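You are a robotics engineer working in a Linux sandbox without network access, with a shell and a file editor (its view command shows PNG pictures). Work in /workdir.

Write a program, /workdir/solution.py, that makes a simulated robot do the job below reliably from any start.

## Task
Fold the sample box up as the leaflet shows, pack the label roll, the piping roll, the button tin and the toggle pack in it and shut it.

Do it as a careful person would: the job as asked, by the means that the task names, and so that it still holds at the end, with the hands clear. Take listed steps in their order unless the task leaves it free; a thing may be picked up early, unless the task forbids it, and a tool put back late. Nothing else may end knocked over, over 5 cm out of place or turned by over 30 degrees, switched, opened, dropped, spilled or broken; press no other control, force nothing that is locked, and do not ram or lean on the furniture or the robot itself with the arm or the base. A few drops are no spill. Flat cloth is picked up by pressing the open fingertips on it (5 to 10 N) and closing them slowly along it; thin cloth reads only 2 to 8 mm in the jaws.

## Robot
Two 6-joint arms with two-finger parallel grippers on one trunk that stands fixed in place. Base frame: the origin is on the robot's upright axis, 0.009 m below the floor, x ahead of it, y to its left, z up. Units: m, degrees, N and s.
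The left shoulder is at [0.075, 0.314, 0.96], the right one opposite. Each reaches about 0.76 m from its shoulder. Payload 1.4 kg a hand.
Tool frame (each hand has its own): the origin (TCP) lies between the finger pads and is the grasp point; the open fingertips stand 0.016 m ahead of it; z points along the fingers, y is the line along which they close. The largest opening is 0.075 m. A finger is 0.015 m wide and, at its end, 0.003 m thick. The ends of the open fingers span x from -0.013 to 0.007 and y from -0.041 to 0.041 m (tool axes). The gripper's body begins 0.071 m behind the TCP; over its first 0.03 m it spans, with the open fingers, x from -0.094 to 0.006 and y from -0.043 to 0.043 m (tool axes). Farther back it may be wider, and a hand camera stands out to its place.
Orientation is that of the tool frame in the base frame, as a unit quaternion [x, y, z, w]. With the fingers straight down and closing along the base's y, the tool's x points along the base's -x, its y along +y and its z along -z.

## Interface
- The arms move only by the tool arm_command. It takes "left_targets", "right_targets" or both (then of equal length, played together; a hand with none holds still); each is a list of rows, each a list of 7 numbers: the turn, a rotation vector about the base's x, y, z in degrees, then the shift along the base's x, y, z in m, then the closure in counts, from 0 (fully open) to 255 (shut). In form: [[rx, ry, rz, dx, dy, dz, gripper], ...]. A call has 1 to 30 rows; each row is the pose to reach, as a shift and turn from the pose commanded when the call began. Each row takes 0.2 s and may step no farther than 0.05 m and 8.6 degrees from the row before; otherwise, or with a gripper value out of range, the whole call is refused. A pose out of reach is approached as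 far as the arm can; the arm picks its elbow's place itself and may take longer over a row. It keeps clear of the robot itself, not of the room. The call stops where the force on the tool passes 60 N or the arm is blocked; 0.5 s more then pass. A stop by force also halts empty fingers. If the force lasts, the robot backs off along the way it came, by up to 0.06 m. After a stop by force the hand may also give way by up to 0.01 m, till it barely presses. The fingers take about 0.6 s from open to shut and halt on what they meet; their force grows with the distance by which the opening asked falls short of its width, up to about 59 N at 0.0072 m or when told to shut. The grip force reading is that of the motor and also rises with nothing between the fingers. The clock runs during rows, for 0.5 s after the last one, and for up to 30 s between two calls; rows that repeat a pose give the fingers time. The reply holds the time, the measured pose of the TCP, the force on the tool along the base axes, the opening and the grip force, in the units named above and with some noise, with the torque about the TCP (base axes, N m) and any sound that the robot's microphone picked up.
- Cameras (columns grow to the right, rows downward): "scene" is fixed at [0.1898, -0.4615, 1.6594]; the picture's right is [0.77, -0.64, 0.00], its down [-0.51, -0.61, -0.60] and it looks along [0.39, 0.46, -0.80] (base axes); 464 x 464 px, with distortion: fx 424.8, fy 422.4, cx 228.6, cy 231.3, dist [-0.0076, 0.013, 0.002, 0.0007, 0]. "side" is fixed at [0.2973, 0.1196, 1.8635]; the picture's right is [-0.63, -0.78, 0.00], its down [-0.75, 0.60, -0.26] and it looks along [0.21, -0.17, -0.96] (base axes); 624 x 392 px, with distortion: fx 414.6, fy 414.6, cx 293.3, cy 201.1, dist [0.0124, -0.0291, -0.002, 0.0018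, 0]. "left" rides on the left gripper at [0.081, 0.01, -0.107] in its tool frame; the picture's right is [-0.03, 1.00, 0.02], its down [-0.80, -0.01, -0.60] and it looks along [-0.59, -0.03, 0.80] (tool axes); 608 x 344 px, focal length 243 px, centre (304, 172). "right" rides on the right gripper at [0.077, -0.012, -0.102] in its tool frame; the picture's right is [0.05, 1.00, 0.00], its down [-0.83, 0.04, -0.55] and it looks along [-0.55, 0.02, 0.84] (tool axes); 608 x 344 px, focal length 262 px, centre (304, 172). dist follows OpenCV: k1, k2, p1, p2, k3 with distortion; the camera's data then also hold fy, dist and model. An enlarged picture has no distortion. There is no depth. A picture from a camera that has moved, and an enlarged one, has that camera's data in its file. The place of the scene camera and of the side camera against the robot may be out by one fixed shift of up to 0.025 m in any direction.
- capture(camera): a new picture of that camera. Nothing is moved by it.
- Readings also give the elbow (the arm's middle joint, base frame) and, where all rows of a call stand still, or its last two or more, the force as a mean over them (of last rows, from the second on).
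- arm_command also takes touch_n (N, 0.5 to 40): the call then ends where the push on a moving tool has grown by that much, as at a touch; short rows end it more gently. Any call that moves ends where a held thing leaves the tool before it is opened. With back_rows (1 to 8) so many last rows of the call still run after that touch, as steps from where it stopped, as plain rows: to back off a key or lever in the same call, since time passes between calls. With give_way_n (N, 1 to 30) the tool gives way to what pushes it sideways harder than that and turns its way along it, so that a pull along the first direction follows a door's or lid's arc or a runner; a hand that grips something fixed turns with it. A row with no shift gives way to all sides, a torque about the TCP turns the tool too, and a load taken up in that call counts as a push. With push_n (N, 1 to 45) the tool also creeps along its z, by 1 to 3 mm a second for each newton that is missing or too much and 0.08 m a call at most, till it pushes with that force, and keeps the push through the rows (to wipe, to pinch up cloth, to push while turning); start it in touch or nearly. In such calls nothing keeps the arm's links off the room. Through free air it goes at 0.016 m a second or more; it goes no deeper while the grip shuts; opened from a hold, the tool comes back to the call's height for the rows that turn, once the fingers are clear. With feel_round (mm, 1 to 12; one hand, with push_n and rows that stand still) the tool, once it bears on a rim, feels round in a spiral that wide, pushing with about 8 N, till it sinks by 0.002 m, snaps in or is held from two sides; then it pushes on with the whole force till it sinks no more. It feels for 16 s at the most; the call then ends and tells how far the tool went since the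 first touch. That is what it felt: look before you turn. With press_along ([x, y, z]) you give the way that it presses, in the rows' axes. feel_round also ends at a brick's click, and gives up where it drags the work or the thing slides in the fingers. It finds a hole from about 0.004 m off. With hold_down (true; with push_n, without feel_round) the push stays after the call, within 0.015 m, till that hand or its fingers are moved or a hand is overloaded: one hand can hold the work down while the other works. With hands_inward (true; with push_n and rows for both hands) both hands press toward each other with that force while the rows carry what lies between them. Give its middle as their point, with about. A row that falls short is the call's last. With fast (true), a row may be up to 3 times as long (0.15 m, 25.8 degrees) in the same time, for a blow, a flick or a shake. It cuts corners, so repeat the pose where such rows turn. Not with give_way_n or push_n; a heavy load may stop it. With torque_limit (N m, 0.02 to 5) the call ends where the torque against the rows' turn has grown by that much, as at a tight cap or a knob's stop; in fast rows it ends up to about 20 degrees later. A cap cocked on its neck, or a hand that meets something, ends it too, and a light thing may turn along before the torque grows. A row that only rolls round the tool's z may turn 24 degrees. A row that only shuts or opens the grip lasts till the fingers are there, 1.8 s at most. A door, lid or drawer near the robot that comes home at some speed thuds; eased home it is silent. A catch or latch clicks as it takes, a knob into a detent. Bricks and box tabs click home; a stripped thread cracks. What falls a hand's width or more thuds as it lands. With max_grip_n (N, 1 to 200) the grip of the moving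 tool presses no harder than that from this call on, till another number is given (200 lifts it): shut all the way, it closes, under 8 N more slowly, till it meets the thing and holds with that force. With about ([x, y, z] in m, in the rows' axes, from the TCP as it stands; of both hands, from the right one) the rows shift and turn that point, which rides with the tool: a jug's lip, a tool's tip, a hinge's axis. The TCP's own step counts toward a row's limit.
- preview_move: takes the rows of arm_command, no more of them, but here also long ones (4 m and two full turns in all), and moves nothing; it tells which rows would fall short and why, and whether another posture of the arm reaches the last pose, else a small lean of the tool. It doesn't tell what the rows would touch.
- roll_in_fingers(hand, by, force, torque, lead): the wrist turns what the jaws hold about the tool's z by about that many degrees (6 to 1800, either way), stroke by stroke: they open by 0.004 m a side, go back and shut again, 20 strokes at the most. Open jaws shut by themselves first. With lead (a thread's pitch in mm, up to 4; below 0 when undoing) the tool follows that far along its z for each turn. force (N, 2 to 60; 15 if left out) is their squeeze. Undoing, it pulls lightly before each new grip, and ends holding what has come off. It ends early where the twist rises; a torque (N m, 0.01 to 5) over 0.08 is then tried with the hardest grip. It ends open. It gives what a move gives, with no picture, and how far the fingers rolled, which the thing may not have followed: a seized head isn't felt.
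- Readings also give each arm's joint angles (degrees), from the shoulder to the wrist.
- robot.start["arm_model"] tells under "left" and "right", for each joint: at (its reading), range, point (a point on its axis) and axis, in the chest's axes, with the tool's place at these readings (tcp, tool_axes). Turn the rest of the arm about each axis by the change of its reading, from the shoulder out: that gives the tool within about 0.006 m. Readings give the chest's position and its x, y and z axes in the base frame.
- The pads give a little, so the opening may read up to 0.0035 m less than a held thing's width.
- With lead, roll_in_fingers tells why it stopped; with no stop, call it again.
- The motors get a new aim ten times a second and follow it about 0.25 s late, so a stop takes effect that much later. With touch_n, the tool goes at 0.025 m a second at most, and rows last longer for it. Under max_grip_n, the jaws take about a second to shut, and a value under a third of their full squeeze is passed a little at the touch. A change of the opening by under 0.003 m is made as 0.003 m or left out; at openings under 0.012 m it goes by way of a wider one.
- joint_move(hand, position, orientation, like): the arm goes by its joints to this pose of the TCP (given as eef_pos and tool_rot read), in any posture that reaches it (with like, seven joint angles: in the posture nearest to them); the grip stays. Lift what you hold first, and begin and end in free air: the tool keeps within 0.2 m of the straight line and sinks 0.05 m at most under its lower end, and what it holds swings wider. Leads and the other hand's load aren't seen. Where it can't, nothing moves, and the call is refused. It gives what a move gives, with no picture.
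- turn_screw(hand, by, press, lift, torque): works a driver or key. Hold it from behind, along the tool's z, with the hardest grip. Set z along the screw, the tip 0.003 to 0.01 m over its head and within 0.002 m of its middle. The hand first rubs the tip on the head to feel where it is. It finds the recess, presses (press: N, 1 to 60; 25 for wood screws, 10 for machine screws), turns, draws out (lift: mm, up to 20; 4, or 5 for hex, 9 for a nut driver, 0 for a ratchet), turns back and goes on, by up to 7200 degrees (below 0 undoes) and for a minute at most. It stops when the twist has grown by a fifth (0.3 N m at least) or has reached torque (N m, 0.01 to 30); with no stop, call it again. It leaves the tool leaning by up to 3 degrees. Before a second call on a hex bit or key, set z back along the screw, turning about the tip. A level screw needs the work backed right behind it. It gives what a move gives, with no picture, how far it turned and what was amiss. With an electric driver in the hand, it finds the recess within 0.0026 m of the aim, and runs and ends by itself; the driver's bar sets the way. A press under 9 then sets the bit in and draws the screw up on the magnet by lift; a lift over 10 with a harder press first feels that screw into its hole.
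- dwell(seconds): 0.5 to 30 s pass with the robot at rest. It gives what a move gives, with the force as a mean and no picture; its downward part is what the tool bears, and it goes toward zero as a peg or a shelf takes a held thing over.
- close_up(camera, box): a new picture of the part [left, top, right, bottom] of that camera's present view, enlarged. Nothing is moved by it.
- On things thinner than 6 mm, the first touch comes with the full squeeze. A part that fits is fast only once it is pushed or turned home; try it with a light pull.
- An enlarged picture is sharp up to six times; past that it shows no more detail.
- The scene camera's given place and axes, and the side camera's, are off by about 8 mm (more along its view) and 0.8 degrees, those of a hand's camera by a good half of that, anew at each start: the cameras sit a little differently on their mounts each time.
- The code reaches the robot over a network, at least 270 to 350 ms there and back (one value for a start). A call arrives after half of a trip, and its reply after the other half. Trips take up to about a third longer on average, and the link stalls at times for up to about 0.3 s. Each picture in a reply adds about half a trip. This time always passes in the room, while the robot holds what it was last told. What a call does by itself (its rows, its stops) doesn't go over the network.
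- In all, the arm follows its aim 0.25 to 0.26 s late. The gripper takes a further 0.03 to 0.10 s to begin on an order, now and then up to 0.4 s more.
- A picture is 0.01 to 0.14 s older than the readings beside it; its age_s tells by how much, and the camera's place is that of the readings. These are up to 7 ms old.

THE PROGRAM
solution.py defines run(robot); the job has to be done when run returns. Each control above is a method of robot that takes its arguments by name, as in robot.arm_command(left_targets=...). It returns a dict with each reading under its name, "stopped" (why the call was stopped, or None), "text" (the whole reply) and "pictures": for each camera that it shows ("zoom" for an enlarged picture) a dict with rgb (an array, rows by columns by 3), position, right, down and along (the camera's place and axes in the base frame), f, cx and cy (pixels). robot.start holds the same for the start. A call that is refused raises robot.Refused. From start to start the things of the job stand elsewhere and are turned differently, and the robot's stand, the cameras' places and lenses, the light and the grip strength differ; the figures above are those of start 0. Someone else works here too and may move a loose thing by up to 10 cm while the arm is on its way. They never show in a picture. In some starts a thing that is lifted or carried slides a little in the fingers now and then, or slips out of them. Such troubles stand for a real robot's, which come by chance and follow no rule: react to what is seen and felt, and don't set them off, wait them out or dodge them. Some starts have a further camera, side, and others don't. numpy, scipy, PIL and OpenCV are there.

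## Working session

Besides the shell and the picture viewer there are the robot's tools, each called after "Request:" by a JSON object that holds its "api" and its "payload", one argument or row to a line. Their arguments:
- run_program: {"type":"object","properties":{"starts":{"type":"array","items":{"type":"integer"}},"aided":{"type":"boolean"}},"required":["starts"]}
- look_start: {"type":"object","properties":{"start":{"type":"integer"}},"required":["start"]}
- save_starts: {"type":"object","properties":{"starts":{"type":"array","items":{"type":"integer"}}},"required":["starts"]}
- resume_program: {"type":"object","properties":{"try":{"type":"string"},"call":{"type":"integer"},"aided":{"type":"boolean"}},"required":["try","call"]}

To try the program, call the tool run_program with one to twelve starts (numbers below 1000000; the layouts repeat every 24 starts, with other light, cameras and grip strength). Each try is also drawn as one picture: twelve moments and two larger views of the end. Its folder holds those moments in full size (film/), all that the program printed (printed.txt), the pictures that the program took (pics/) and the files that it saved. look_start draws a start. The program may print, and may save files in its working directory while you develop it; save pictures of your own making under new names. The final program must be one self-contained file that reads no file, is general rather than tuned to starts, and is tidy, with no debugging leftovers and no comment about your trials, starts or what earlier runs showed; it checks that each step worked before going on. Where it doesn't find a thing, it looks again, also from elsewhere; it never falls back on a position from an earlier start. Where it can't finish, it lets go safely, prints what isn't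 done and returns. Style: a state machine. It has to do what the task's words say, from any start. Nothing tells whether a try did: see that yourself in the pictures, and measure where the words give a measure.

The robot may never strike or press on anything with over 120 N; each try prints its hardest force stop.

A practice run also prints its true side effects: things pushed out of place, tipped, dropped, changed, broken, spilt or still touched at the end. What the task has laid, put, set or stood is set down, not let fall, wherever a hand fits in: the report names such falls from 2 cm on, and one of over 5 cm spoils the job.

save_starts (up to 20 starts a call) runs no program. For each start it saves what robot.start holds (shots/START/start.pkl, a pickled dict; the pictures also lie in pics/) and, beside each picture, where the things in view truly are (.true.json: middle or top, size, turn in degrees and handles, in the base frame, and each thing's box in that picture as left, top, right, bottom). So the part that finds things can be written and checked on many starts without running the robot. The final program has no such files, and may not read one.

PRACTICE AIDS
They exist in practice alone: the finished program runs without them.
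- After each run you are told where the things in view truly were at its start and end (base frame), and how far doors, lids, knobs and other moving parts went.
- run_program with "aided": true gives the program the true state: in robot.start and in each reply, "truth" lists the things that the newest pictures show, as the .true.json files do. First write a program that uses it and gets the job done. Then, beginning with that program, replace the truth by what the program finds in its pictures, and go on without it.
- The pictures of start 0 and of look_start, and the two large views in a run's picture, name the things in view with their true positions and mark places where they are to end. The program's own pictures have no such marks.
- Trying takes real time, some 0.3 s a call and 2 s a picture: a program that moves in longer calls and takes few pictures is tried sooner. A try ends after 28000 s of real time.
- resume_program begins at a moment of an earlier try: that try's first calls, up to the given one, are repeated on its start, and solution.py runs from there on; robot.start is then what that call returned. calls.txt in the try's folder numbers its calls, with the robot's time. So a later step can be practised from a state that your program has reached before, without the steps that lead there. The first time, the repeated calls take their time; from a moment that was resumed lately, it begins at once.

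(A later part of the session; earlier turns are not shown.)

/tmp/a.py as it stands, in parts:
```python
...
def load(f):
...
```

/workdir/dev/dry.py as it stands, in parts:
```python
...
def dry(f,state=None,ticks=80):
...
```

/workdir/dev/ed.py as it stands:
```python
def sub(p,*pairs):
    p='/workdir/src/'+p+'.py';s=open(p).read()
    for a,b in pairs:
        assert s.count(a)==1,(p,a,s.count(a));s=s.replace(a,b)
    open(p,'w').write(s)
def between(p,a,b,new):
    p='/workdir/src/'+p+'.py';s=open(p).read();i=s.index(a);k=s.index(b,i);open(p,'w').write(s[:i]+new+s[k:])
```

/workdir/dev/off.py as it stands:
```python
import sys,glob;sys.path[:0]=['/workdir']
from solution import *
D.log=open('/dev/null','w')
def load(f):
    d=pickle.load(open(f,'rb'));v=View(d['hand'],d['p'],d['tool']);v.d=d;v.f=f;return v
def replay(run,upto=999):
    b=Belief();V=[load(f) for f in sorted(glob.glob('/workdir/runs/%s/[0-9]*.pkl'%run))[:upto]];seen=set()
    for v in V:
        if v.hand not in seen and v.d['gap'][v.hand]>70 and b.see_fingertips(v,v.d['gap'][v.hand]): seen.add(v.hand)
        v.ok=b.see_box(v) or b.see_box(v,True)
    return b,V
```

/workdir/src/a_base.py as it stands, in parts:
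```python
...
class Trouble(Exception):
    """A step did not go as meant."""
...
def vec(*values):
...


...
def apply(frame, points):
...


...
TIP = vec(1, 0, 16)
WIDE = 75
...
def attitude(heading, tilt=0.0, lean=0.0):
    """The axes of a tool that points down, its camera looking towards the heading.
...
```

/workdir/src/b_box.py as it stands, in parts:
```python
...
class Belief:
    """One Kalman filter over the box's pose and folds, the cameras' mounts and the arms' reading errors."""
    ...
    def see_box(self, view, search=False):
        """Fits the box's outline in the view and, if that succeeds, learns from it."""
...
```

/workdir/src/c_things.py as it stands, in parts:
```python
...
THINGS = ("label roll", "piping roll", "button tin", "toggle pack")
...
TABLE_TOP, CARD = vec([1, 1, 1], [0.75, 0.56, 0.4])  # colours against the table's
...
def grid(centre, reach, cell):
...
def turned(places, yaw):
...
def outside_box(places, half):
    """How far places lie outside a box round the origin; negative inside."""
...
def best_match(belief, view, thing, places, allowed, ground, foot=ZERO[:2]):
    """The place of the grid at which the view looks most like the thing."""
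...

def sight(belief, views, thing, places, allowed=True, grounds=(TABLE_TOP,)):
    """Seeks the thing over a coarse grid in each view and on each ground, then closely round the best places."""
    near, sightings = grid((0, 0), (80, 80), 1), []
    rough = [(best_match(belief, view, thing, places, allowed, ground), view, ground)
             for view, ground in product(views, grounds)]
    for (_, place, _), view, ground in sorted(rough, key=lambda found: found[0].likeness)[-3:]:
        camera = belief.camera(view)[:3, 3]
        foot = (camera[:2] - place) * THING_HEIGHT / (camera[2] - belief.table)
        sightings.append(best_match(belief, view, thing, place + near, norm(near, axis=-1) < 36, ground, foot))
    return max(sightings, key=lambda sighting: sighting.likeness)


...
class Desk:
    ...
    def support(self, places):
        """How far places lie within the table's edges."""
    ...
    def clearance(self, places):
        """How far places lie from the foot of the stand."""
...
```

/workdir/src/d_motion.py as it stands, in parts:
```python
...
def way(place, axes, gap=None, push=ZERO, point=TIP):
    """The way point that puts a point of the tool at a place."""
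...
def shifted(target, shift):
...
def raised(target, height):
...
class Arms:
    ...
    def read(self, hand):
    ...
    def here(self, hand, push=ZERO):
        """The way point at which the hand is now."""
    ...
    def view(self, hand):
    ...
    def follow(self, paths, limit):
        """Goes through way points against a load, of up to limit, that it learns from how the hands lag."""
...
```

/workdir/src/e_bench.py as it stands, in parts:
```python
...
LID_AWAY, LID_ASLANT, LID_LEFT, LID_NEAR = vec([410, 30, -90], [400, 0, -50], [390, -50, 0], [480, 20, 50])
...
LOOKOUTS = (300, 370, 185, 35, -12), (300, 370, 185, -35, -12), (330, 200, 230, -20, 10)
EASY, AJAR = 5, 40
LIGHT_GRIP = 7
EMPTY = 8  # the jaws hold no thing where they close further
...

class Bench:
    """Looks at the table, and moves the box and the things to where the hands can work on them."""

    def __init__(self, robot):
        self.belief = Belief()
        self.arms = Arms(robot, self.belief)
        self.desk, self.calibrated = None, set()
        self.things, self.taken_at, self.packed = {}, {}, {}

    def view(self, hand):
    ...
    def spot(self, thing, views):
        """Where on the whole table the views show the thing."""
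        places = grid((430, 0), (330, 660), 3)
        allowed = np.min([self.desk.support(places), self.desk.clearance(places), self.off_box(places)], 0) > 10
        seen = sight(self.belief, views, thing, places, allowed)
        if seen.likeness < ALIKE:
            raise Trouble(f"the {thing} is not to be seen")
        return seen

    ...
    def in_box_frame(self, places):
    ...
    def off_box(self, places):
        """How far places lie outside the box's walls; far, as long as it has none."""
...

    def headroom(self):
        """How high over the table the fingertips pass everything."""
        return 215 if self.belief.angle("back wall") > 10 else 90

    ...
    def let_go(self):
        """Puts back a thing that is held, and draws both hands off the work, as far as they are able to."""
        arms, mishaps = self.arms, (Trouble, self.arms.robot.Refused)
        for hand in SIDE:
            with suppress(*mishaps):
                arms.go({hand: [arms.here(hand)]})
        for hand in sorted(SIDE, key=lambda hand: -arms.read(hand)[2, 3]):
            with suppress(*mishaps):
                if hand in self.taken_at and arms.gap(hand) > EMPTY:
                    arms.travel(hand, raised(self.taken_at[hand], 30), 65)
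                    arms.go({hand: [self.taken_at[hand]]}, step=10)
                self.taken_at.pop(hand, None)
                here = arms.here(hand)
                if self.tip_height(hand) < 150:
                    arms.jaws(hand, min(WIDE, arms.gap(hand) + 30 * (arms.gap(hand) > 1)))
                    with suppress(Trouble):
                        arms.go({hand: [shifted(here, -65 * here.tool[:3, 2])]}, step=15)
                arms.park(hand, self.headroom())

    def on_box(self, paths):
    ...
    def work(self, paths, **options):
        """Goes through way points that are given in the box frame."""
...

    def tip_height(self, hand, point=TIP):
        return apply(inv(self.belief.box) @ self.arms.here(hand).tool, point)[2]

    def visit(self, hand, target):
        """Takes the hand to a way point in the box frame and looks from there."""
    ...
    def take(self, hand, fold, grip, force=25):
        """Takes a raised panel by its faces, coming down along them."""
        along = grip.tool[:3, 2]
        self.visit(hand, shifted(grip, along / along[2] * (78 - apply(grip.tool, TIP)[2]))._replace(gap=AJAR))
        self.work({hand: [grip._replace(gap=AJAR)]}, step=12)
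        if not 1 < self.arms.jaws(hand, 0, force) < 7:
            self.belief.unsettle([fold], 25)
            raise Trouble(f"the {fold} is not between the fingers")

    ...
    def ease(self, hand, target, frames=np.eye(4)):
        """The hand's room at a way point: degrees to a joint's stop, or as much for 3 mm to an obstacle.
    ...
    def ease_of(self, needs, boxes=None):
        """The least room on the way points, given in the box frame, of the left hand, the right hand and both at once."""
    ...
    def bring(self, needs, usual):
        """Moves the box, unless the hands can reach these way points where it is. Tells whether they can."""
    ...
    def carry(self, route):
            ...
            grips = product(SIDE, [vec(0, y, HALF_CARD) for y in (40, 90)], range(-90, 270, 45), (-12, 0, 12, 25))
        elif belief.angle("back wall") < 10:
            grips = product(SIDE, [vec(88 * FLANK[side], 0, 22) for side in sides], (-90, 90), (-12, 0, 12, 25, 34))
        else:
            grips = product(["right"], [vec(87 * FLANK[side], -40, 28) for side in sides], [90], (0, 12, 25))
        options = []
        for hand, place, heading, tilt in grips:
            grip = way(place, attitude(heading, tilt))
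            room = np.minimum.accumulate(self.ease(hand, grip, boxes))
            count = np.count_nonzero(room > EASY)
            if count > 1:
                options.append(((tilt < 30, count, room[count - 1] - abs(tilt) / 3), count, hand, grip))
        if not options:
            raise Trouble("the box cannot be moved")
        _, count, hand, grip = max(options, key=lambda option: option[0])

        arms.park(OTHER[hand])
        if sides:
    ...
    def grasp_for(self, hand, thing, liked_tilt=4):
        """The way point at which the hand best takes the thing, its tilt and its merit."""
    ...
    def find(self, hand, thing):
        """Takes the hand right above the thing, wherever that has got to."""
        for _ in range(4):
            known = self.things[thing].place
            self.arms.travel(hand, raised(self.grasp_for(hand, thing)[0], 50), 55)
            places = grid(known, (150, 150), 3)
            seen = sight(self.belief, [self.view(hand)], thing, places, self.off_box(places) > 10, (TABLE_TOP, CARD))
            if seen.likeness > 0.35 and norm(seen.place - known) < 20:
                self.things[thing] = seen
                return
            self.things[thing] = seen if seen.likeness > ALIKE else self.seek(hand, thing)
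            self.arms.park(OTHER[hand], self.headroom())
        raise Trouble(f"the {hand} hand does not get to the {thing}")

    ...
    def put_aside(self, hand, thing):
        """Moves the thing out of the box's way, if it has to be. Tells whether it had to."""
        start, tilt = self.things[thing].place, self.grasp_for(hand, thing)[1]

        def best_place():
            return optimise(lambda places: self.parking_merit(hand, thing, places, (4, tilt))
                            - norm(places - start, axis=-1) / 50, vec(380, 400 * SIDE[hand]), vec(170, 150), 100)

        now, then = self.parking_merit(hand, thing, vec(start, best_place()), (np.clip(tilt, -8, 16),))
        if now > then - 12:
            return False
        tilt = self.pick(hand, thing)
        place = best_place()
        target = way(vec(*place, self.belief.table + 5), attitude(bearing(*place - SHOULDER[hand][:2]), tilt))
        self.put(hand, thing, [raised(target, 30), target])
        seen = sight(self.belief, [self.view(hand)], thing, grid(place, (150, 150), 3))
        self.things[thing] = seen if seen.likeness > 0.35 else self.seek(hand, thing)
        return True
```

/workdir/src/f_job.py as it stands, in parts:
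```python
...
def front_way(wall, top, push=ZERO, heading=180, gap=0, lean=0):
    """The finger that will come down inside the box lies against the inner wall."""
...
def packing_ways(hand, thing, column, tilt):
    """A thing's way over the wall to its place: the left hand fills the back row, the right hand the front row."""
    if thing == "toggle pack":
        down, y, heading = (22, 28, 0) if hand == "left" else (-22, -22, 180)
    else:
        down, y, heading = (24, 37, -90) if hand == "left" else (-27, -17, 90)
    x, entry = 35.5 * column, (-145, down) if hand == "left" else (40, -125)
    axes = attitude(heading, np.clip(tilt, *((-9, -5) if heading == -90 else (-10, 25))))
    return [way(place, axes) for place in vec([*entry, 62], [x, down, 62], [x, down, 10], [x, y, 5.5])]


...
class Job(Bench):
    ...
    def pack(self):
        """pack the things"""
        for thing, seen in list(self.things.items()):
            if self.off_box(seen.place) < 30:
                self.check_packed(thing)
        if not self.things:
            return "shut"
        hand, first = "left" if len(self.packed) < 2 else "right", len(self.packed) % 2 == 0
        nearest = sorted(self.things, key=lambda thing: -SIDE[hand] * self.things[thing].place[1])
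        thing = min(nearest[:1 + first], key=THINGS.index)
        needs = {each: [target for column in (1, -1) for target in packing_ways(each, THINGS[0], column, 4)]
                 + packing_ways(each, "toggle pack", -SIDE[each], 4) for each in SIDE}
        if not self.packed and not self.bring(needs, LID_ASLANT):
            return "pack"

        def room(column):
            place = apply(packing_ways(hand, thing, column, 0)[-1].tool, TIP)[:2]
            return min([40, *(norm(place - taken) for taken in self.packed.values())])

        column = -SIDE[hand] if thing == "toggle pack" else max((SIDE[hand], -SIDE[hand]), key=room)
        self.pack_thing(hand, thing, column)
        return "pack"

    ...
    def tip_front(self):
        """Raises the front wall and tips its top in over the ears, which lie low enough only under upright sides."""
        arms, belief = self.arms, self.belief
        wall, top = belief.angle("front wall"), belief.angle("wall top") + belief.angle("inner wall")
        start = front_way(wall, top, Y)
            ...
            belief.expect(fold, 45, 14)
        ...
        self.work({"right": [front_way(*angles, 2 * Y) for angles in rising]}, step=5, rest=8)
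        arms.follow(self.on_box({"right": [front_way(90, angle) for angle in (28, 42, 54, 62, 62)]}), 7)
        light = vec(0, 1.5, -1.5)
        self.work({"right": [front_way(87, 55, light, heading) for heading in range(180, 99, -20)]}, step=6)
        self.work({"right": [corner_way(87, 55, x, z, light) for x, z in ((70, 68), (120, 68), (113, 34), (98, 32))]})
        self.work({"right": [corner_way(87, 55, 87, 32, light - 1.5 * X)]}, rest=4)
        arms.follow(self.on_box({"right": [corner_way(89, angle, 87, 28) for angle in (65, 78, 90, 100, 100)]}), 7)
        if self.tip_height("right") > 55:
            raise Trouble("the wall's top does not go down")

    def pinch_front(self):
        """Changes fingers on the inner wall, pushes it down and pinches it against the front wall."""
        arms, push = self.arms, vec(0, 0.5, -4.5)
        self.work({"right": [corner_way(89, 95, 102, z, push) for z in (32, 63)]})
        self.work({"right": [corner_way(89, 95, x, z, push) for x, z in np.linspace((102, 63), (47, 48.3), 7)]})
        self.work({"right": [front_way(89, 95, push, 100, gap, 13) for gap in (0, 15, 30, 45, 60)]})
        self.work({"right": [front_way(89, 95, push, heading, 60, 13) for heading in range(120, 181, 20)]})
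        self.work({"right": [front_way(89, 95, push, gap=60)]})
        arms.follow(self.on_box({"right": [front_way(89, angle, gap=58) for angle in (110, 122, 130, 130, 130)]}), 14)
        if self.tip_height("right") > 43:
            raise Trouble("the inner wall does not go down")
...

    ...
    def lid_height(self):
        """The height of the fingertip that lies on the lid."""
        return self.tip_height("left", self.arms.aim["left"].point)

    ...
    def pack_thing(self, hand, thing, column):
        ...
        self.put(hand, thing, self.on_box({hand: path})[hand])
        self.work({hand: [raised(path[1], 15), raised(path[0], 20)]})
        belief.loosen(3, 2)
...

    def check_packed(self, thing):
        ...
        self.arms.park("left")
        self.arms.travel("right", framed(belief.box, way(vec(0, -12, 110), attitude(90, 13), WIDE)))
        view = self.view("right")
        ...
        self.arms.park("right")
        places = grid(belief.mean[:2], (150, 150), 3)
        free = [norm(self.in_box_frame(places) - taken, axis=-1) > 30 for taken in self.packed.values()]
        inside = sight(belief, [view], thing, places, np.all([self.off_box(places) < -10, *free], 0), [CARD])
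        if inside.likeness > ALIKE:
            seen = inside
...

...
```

```bash
cd /workdir && python3 - <<'E'
import pickle,glob,numpy as np
for r,ns in(('117_start34',(632,660,690,740,748,755)),('116_start33',(494,508))):
  for f in sorted(glob.glob('runs/%s/[0-9]*.pkl'%r)):
    n=int(f[-7:-4])
    if n>=ns[-4 if len(ns)>3 else 0] and n<=ns[-1]:
        d=pickle.load(open(f,'rb'));T=d['truth'];print(n,d['box'].round(),np.round(T['toggle pack']['centre'],3),*[T[k]['now'] for k in('back wall','lid','flap','right wing')])
E
```

```text
691 [413.   6. 732. -49.] [ 0.357 -0.299  0.74 ] 44.2 0.4 66.5 96.1
697 [414.  10. 732. -50.] [ 0.357 -0.299  0.74 ] 43.9 0.4 66.5 96.1
700 [414.  10. 732. -50.] [ 0.357 -0.299  0.74 ] 43.9 0.4 66.5 96.1
703 [414.  10. 732. -50.] [ 0.357 -0.299  0.74 ] 43.9 0.3 66.5 96.1
740 [414.  10. 732. -50.] [ 0.341 -0.097  0.786] 43.9 0.3 66.5 96.1
748 [484.  72. 732. -45.] [ 0.422 -0.03   0.74 ] 43.6 0.3 66.5 96.1
755 [484.  72. 732. -45.] [ 0.422 -0.03   0.74 ] 43.6 0.2 66.5 96.1
494 [426.   7. 750. -52.] [ 0.35  -0.099  0.817] 44.4 12.5 69.6 100.7
508 [431.   8. 750. -51.] [ 0.429 -0.035  0.763] 43.5 12.3 69.6 100.7
```

View /tmp/m.png

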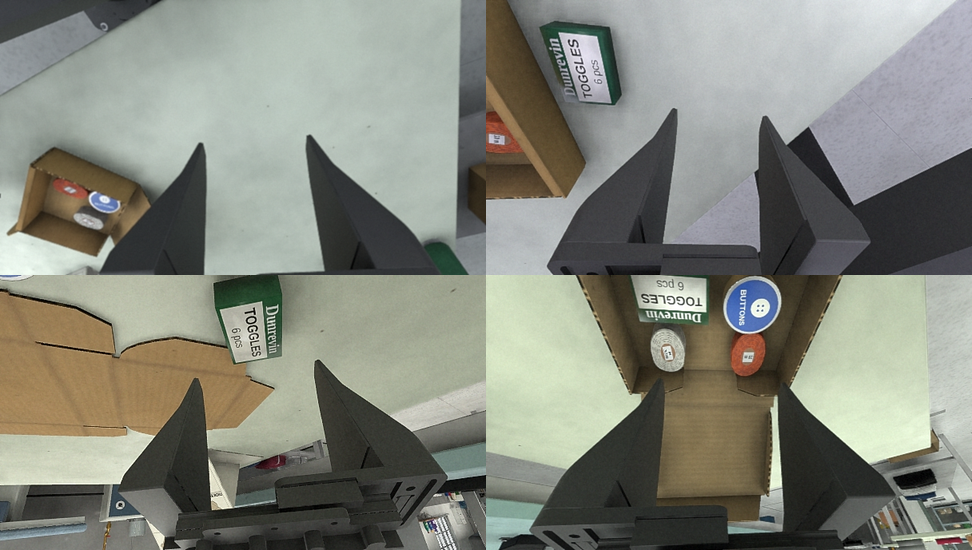

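```bash
cd /workdir; python3 - <<'E'
import sys;sys.path[:0]=['dev']
from ed import *
sub('f_job',
('vec([*entry, 62], [x, down, 62],','vec([*entry, 75], [x, down, 75],'),
('[raised(path[1], 15), raised(path[0], 20)]','[raised(path[1], 3), raised(path[0], 8)]'),
('way(vec(0, -12, 110), attitude(90, 13), WIDE)','way(vec(0, -35, 115), attitude(90, 11), WIDE)'),
('''        if not self.packed and not self.bring(needs, LID_ASLANT):''','''        if (not self.packed or self.ease_of(needs) < 0) and not self.bring(needs, LID_ASLANT):'''),
('''        arms.follow(self.on_box({"right": [front_way(90, angle) for angle in (28, 42, 54, 62, 62)]}), 7)
        light = vec(0, 1.5, -1.5)
''','''        light = vec(0, 1.5, -1.5)
        for height in (78, 83, 86):
            level = [vec(46, y, height - drop) for y, drop in ((-60, 0), (-54, 0), (-48, 1), (-44, 5))]
            tipping = [way(place, attitude(180, 27), 0) for place in level] + [front_way(90, 62)] * 2
            arms.follow(self.on_box({"right": tipping}), 7)
            self.work({"right": [front_way(87, 55, light)]}, step=6)
            if self.tip("right")[2] > 63.5:
                break
            self.work({"right": [shifted(front_way(90, 0), vec(0, -4, z)) for z in (-12, 5)]}, step=6)
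        else:
            raise Trouble("the wall's top does not tip")
'''),
('range(180, 99, -20)','range(160, 99, -20)'),
('if self.tip_height("right") > 55:','if self.tip("right")[2] > 55:'),
('if self.tip_height("right") > 43:','if self.tip("right")[2] > 43:'),
('''np.linspace((102, 63), (47, 48.3), 7)]})
''','''np.linspace((102, 63), (47, 48.3), 7)]})
        if self.tip("right")[2] < 41:
            raise Trouble("the inner wall is not under the fingers")
'''),
('return self.tip_height("left", self.arms.aim["left"].point)','return self.tip("left", self.arms.aim["left"].point)[2]'))
sub('e_bench',
('if self.tip_height(hand) < 150:','if self.tip(hand)[2] < 150:'),
('''    def tip_height(self, hand, point=TIP):
        return apply(inv(self.belief.box) @ self.arms.here(hand).tool, point)[2]
''','''    def tip(self, hand, point=TIP):
        """Where the fingertips are in the box frame."""
        return apply(inv(self.belief.box) @ self.arms.here(hand).tool, point)
'''),
('''        along = grip.tool[:3, 2]
        self.visit(hand, shifted(grip, along / along[2] * (78 - apply(grip.tool, TIP)[2]))._replace(gap=AJAR))
''','''        self.visit(hand, approach(grip)._replace(gap=AJAR))
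'''),
('''class Bench:
''','''def backed(target, distance):
    return shifted(target, -distance * target.tool[:3, 2])


def approach(grip):
    """From where, above the box's walls, the fingers come straight down to a grip."""
    return backed(grip, (apply(grip.tool, TIP)[2] - 78) / grip.tool[2, 2])


class Bench:
'''),
('[shifted(here, -65 * here.tool[:3, 2])]','[backed(here, 65)]'),
('''            room = np.minimum.accumulate(self.ease(hand, grip, boxes))
''','''            room = np.minimum(self.ease(hand, grip, boxes), self.ease(hand, raised(grip, 70), boxes) + 3)
            room = np.minimum.accumulate(np.minimum(room, self.ease(hand, approach(grip), boxes[0]) + 3))
'''),
('raised(self.grasp_for(hand, thing)[0], 50), 55)','backed(self.grasp_for(hand, thing)[0], 55), 55)'))
E
grep -n "tip_height" src/*.py dev/*.py | cut -c1-80; python3 - <<'E'
import re
s=open('/workdir/dev/dry.py').read()
print('tip' in s)
E
./build "ticks=200,fails=4,idle=9" && python3 dev/dry.py 117_start30/state259 2>&1 | tail -1 | cut -c1-400; ./dryall | sed 's/l:lower.*//;s/[SEFWLB]\[[^]]*\]/./g' | cut -c1-200
```

```text
False
117_start30/state259 old_wings[455  14 -21] old_wings[487  19  49] old_wings[562   2  51] fold_flap[397 -37 -12] pack[397   5 -51] shut[396 -51  -1] None t688 r:carry:32=-1 l:put:4=17 l:put:9=12 r:put:4=24 r:put:9=23 l:lower_lid:3=-7 l:lower_lid:5=-8 l:lower_lid:6=-4 r:tuck_flap:3=14 r:tuck_flap:5=2 r:tuck_flap:8=11 r:tuck_flap:13=2
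s0 . . . . . . . pack[396 6 -50] shut[452 -36 8] None t1258 r:carry:32=-10 l:convey:3=17 l:put:4=17 l:put:9=17 l:pack_thing:11=29 l:pack_thing:14=23 r:put:4=5 r:put:9=5 
s1 . . . . . . . . . pack[397 3 -50] shut[390 -50 0] None t1254 l:convey:3=8 l:put:4=17 l:put:9=17 l:pack_thing:11=29 l:pack_thing:14=14 r:put:4=4 r:put:9=4 
s2 . . . . . . pack[398 4 -50] shut[390 -50 0] None t1236 r:carry:32=1 l:put:4=13 l:put:9=13 r:put:4=2 r:put:9=2 
s3 . . . . . . pack[398 3 -50] shut[390 -50 0] None t1248 l:put:4=17 l:put:9=11 l:pack_thing:11=33 r:put:4=24 r:put:9=23 
s4 . . . . . . . pack[398 2 -50] shut[390 -50 0] None t1208 l:convey:3=8 l:put:4=17 l:put:9=14 l:pack_thing:11=29 l:pack_thing:14=14 r:put:4=-0 r:put:9=-0 
s5 . . . . . . . pack[397 3 -51] shut[390 -50 0] None t1236 r:carry:32=-5 l:put:4=17 l:put:9=17 r:put:4=-3 r:put:9=-3 
s6 . . . . . . . pack[396 3 -50] shut[395 -50 0] None t1234 r:carry:32=1 l:put:4=17 l:put:9=14 r:put:4=24 r:put:9=23 
s7 . . . . . . . . . pack[398 3 -50] shut[390 -50 0] None t1249 r:carry:32=-4 l:convey:3=8 l:put:4=17 l:put:9=17 l:pack_thing:11=29 l:pack_thing:14=14 r:put:4=4 r:put:9=4 
s8 . . . . . . pack[396 3 -50] shut[394 -51 0] None t1227 r:carry:32=-9 l:convey:3=8 l:put:4=17 l:put:9=17 l:pack_thing:11=29 l:pack_thing:14=14 r:put:4=3 r:put:9=3 
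s9 . . . . . . . pack[395 4 -51] shut[390 -50 0] None t1246 r:carry:32=-9 l:put:4=17 l:put:9=8 l:pack_thing:11=35 r:put:4=7 r:put:9=7 
s10 . . . . . . pack[397 1 -50] shut[390 -50 0] None t1226 r:carry:32=-1 l:put:4=17 l:put:9=17 r:put:4=1 r:put:9=1 
s11 . . . . . . . pack[397 3 -50] shut[390 -50 0] None t1265 l:put:4=17 l:put:9=13 r:put:4=24 r:put:9=23 
```

```bash
cd /workdir && python3 - <<'E'
import sys;sys.path[:0]=['dev']
from ed import *
sub('f_job',('if self.tip("right")[2] > 63.5:','if (self.tip("right")[1:] > (-59, 63.5)).all():'),
('''        else:
            raise Trouble("the wall's top does not tip")
''',''))
E
./build "ticks=200,fails=5,idle=9" && cat > /tmp/c.py <<'E'
import sys;sys.path[:0]=['/workdir/dev']
from off import *
import re
for d in sorted(glob.glob('runs/%s*'%sys.argv[1])):
    L=open(d+'/log.txt').read();o=[]
    for n in re.findall(r'(\d+) SEE r.*\n\d+ check_packed',L):
        v=load(d+'/%s.pkl'%n);b=Belief();b.mean=v.d['mean'].copy();b.cov=v.d['cov'].copy();b.see_box(v);P=grid(b.mean[:2],(150,150),3);inb=lambda p,B:outside_box(turned(p-B[:2],-B[3]),(85,70))
        T={t:1000*vec(*v.d['truth'][t]['centre'][:2]) for t in THINGS};ins=[t for t in THINGS if inb(T[t],v.d['box'])<0]
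        ok=np.all([inb(P,b.mean)<-10,*[norm(P-T[t]-b.mean[:2]+v.d['box'][:2],axis=-1)>30 for t in ins]],0)
        o+=['%s%.0f'%(t[0],100*sight(b,[v],t,P,ok,[CARD]).likeness) for t in THINGS if t not in ins]
    print(d,*o)
E
python3 /tmp/c.py 117
```

```text
runs/117_start24 l23 p18 t41 l38 p21 p21
runs/117_start26 p17 b51 t54 b23 t23 t54
runs/117_start29 p22 b13 t22 p21 t42 t38
runs/117_start30
runs/117_start32 p23 b6 t11 p27 b41 b34
runs/117_start34 p23 b17 t24 p23 t24 t24
runs/117_start35 p19 b12 t20 b22 t17 t17
```

```bash
cd /workdir && python3 - <<'E'
import sys;sys.path[:0]=['dev']
from ed import *
sub('c_things',('places, allowed=True, grounds','places, allowed=lambda places: True, grounds'),
('thing, places, allowed, ground), view, ground)','thing, places, allowed(places), ground), view, ground)'),
('''        sightings.append(best_match(belief, view, thing, place + near, norm(near, axis=-1) < 36, ground, foot))
''','''        close = (norm(near, axis=-1) < 36) & allowed(place + near)
        sightings.append(best_match(belief, view, thing, place + near, close, ground, foot))
'''))
sub('e_bench',('''        places = grid((430, 0), (330, 660), 3)
        allowed = np.min([self.desk.support(places), self.desk.clearance(places), self.off_box(places)], 0) > 10
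        seen = sight(self.belief, views, thing, places, allowed)
''','''        seen = sight(self.belief, views, thing, grid((430, 0), (330, 660), 3), self.on_table)
'''),
('''    def headroom(self):''','''    def on_table(self, places):
        return np.min([self.desk.support(places), self.desk.clearance(places), self.off_box(places)], 0) > 10

    def vacant(self, places):
        """Whether places in the box have room for a thing."""
        gaps = [norm(self.in_box_frame(places) - taken, axis=-1) / 2 for taken in self.packed.values()]
        return np.min([-self.off_box(places), *gaps], 0) > 14

    def headroom(self):'''),
('''            places = grid(known, (150, 150), 3)
            seen = sight(self.belief, [self.view(hand)], thing, places, self.off_box(places) > 10, (TABLE_TOP, CARD))
''','''            seen = sight(self.belief, [self.view(hand)], thing, known + NEARBY, self.on_table, (TABLE_TOP, CARD))
'''),
('thing, grid(place, (150, 150), 3))','thing, place + NEARBY)'),
('EASY, AJAR = 5, 40\n','NEARBY = grid((0, 0), (150, 150), 3)\nEASY, AJAR = 5, 40\n'))
sub('f_job',('''        places = grid(belief.mean[:2], (150, 150), 3)
        free = [norm(self.in_box_frame(places) - taken, axis=-1) > 30 for taken in self.packed.values()]
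        inside = sight(belief, [view], thing, places, np.all([self.off_box(places) < -10, *free], 0), [CARD])
''','''        inside = sight(belief, [view], thing, belief.mean[:2] + NEARBY, self.vacant, [CARD])
'''))
s=open('/tmp/c.py').read().replace("ok=np.all([inb(P,b.mean)<-10","ok=lambda P:np.all([inb(P,b.mean)<-14");open('dev/falsepos.py','w').write(s)
E
./build "ticks=200,fails=5,idle=9" && python3 dev/falsepos.py 117_start2; python3 dev/dry.py 000_dry/s2 2>&1 | tail -1 | cut -c1-250
```

```text
runs/117_start24 l11 p18 t24 l37 p12 p21
runs/117_start26 p17 b14 t15 b23 t23 t20
runs/117_start29 p22 b6 t8 p21 t33 t29
000_dry/s2 fold_ears[424   9 -77] fold_ears[417  39 -98] old_wings[460   9 -14] old_wings[487  19  49] old_wings[551  -2  51] fold_flap[397 -37 -12] pack[398   4 -50] shut[390 -50   0] None t1236 r:carry:32=1 l:put:4=13 l:put:9=13 r:put:4=2 r:put:9=2
```

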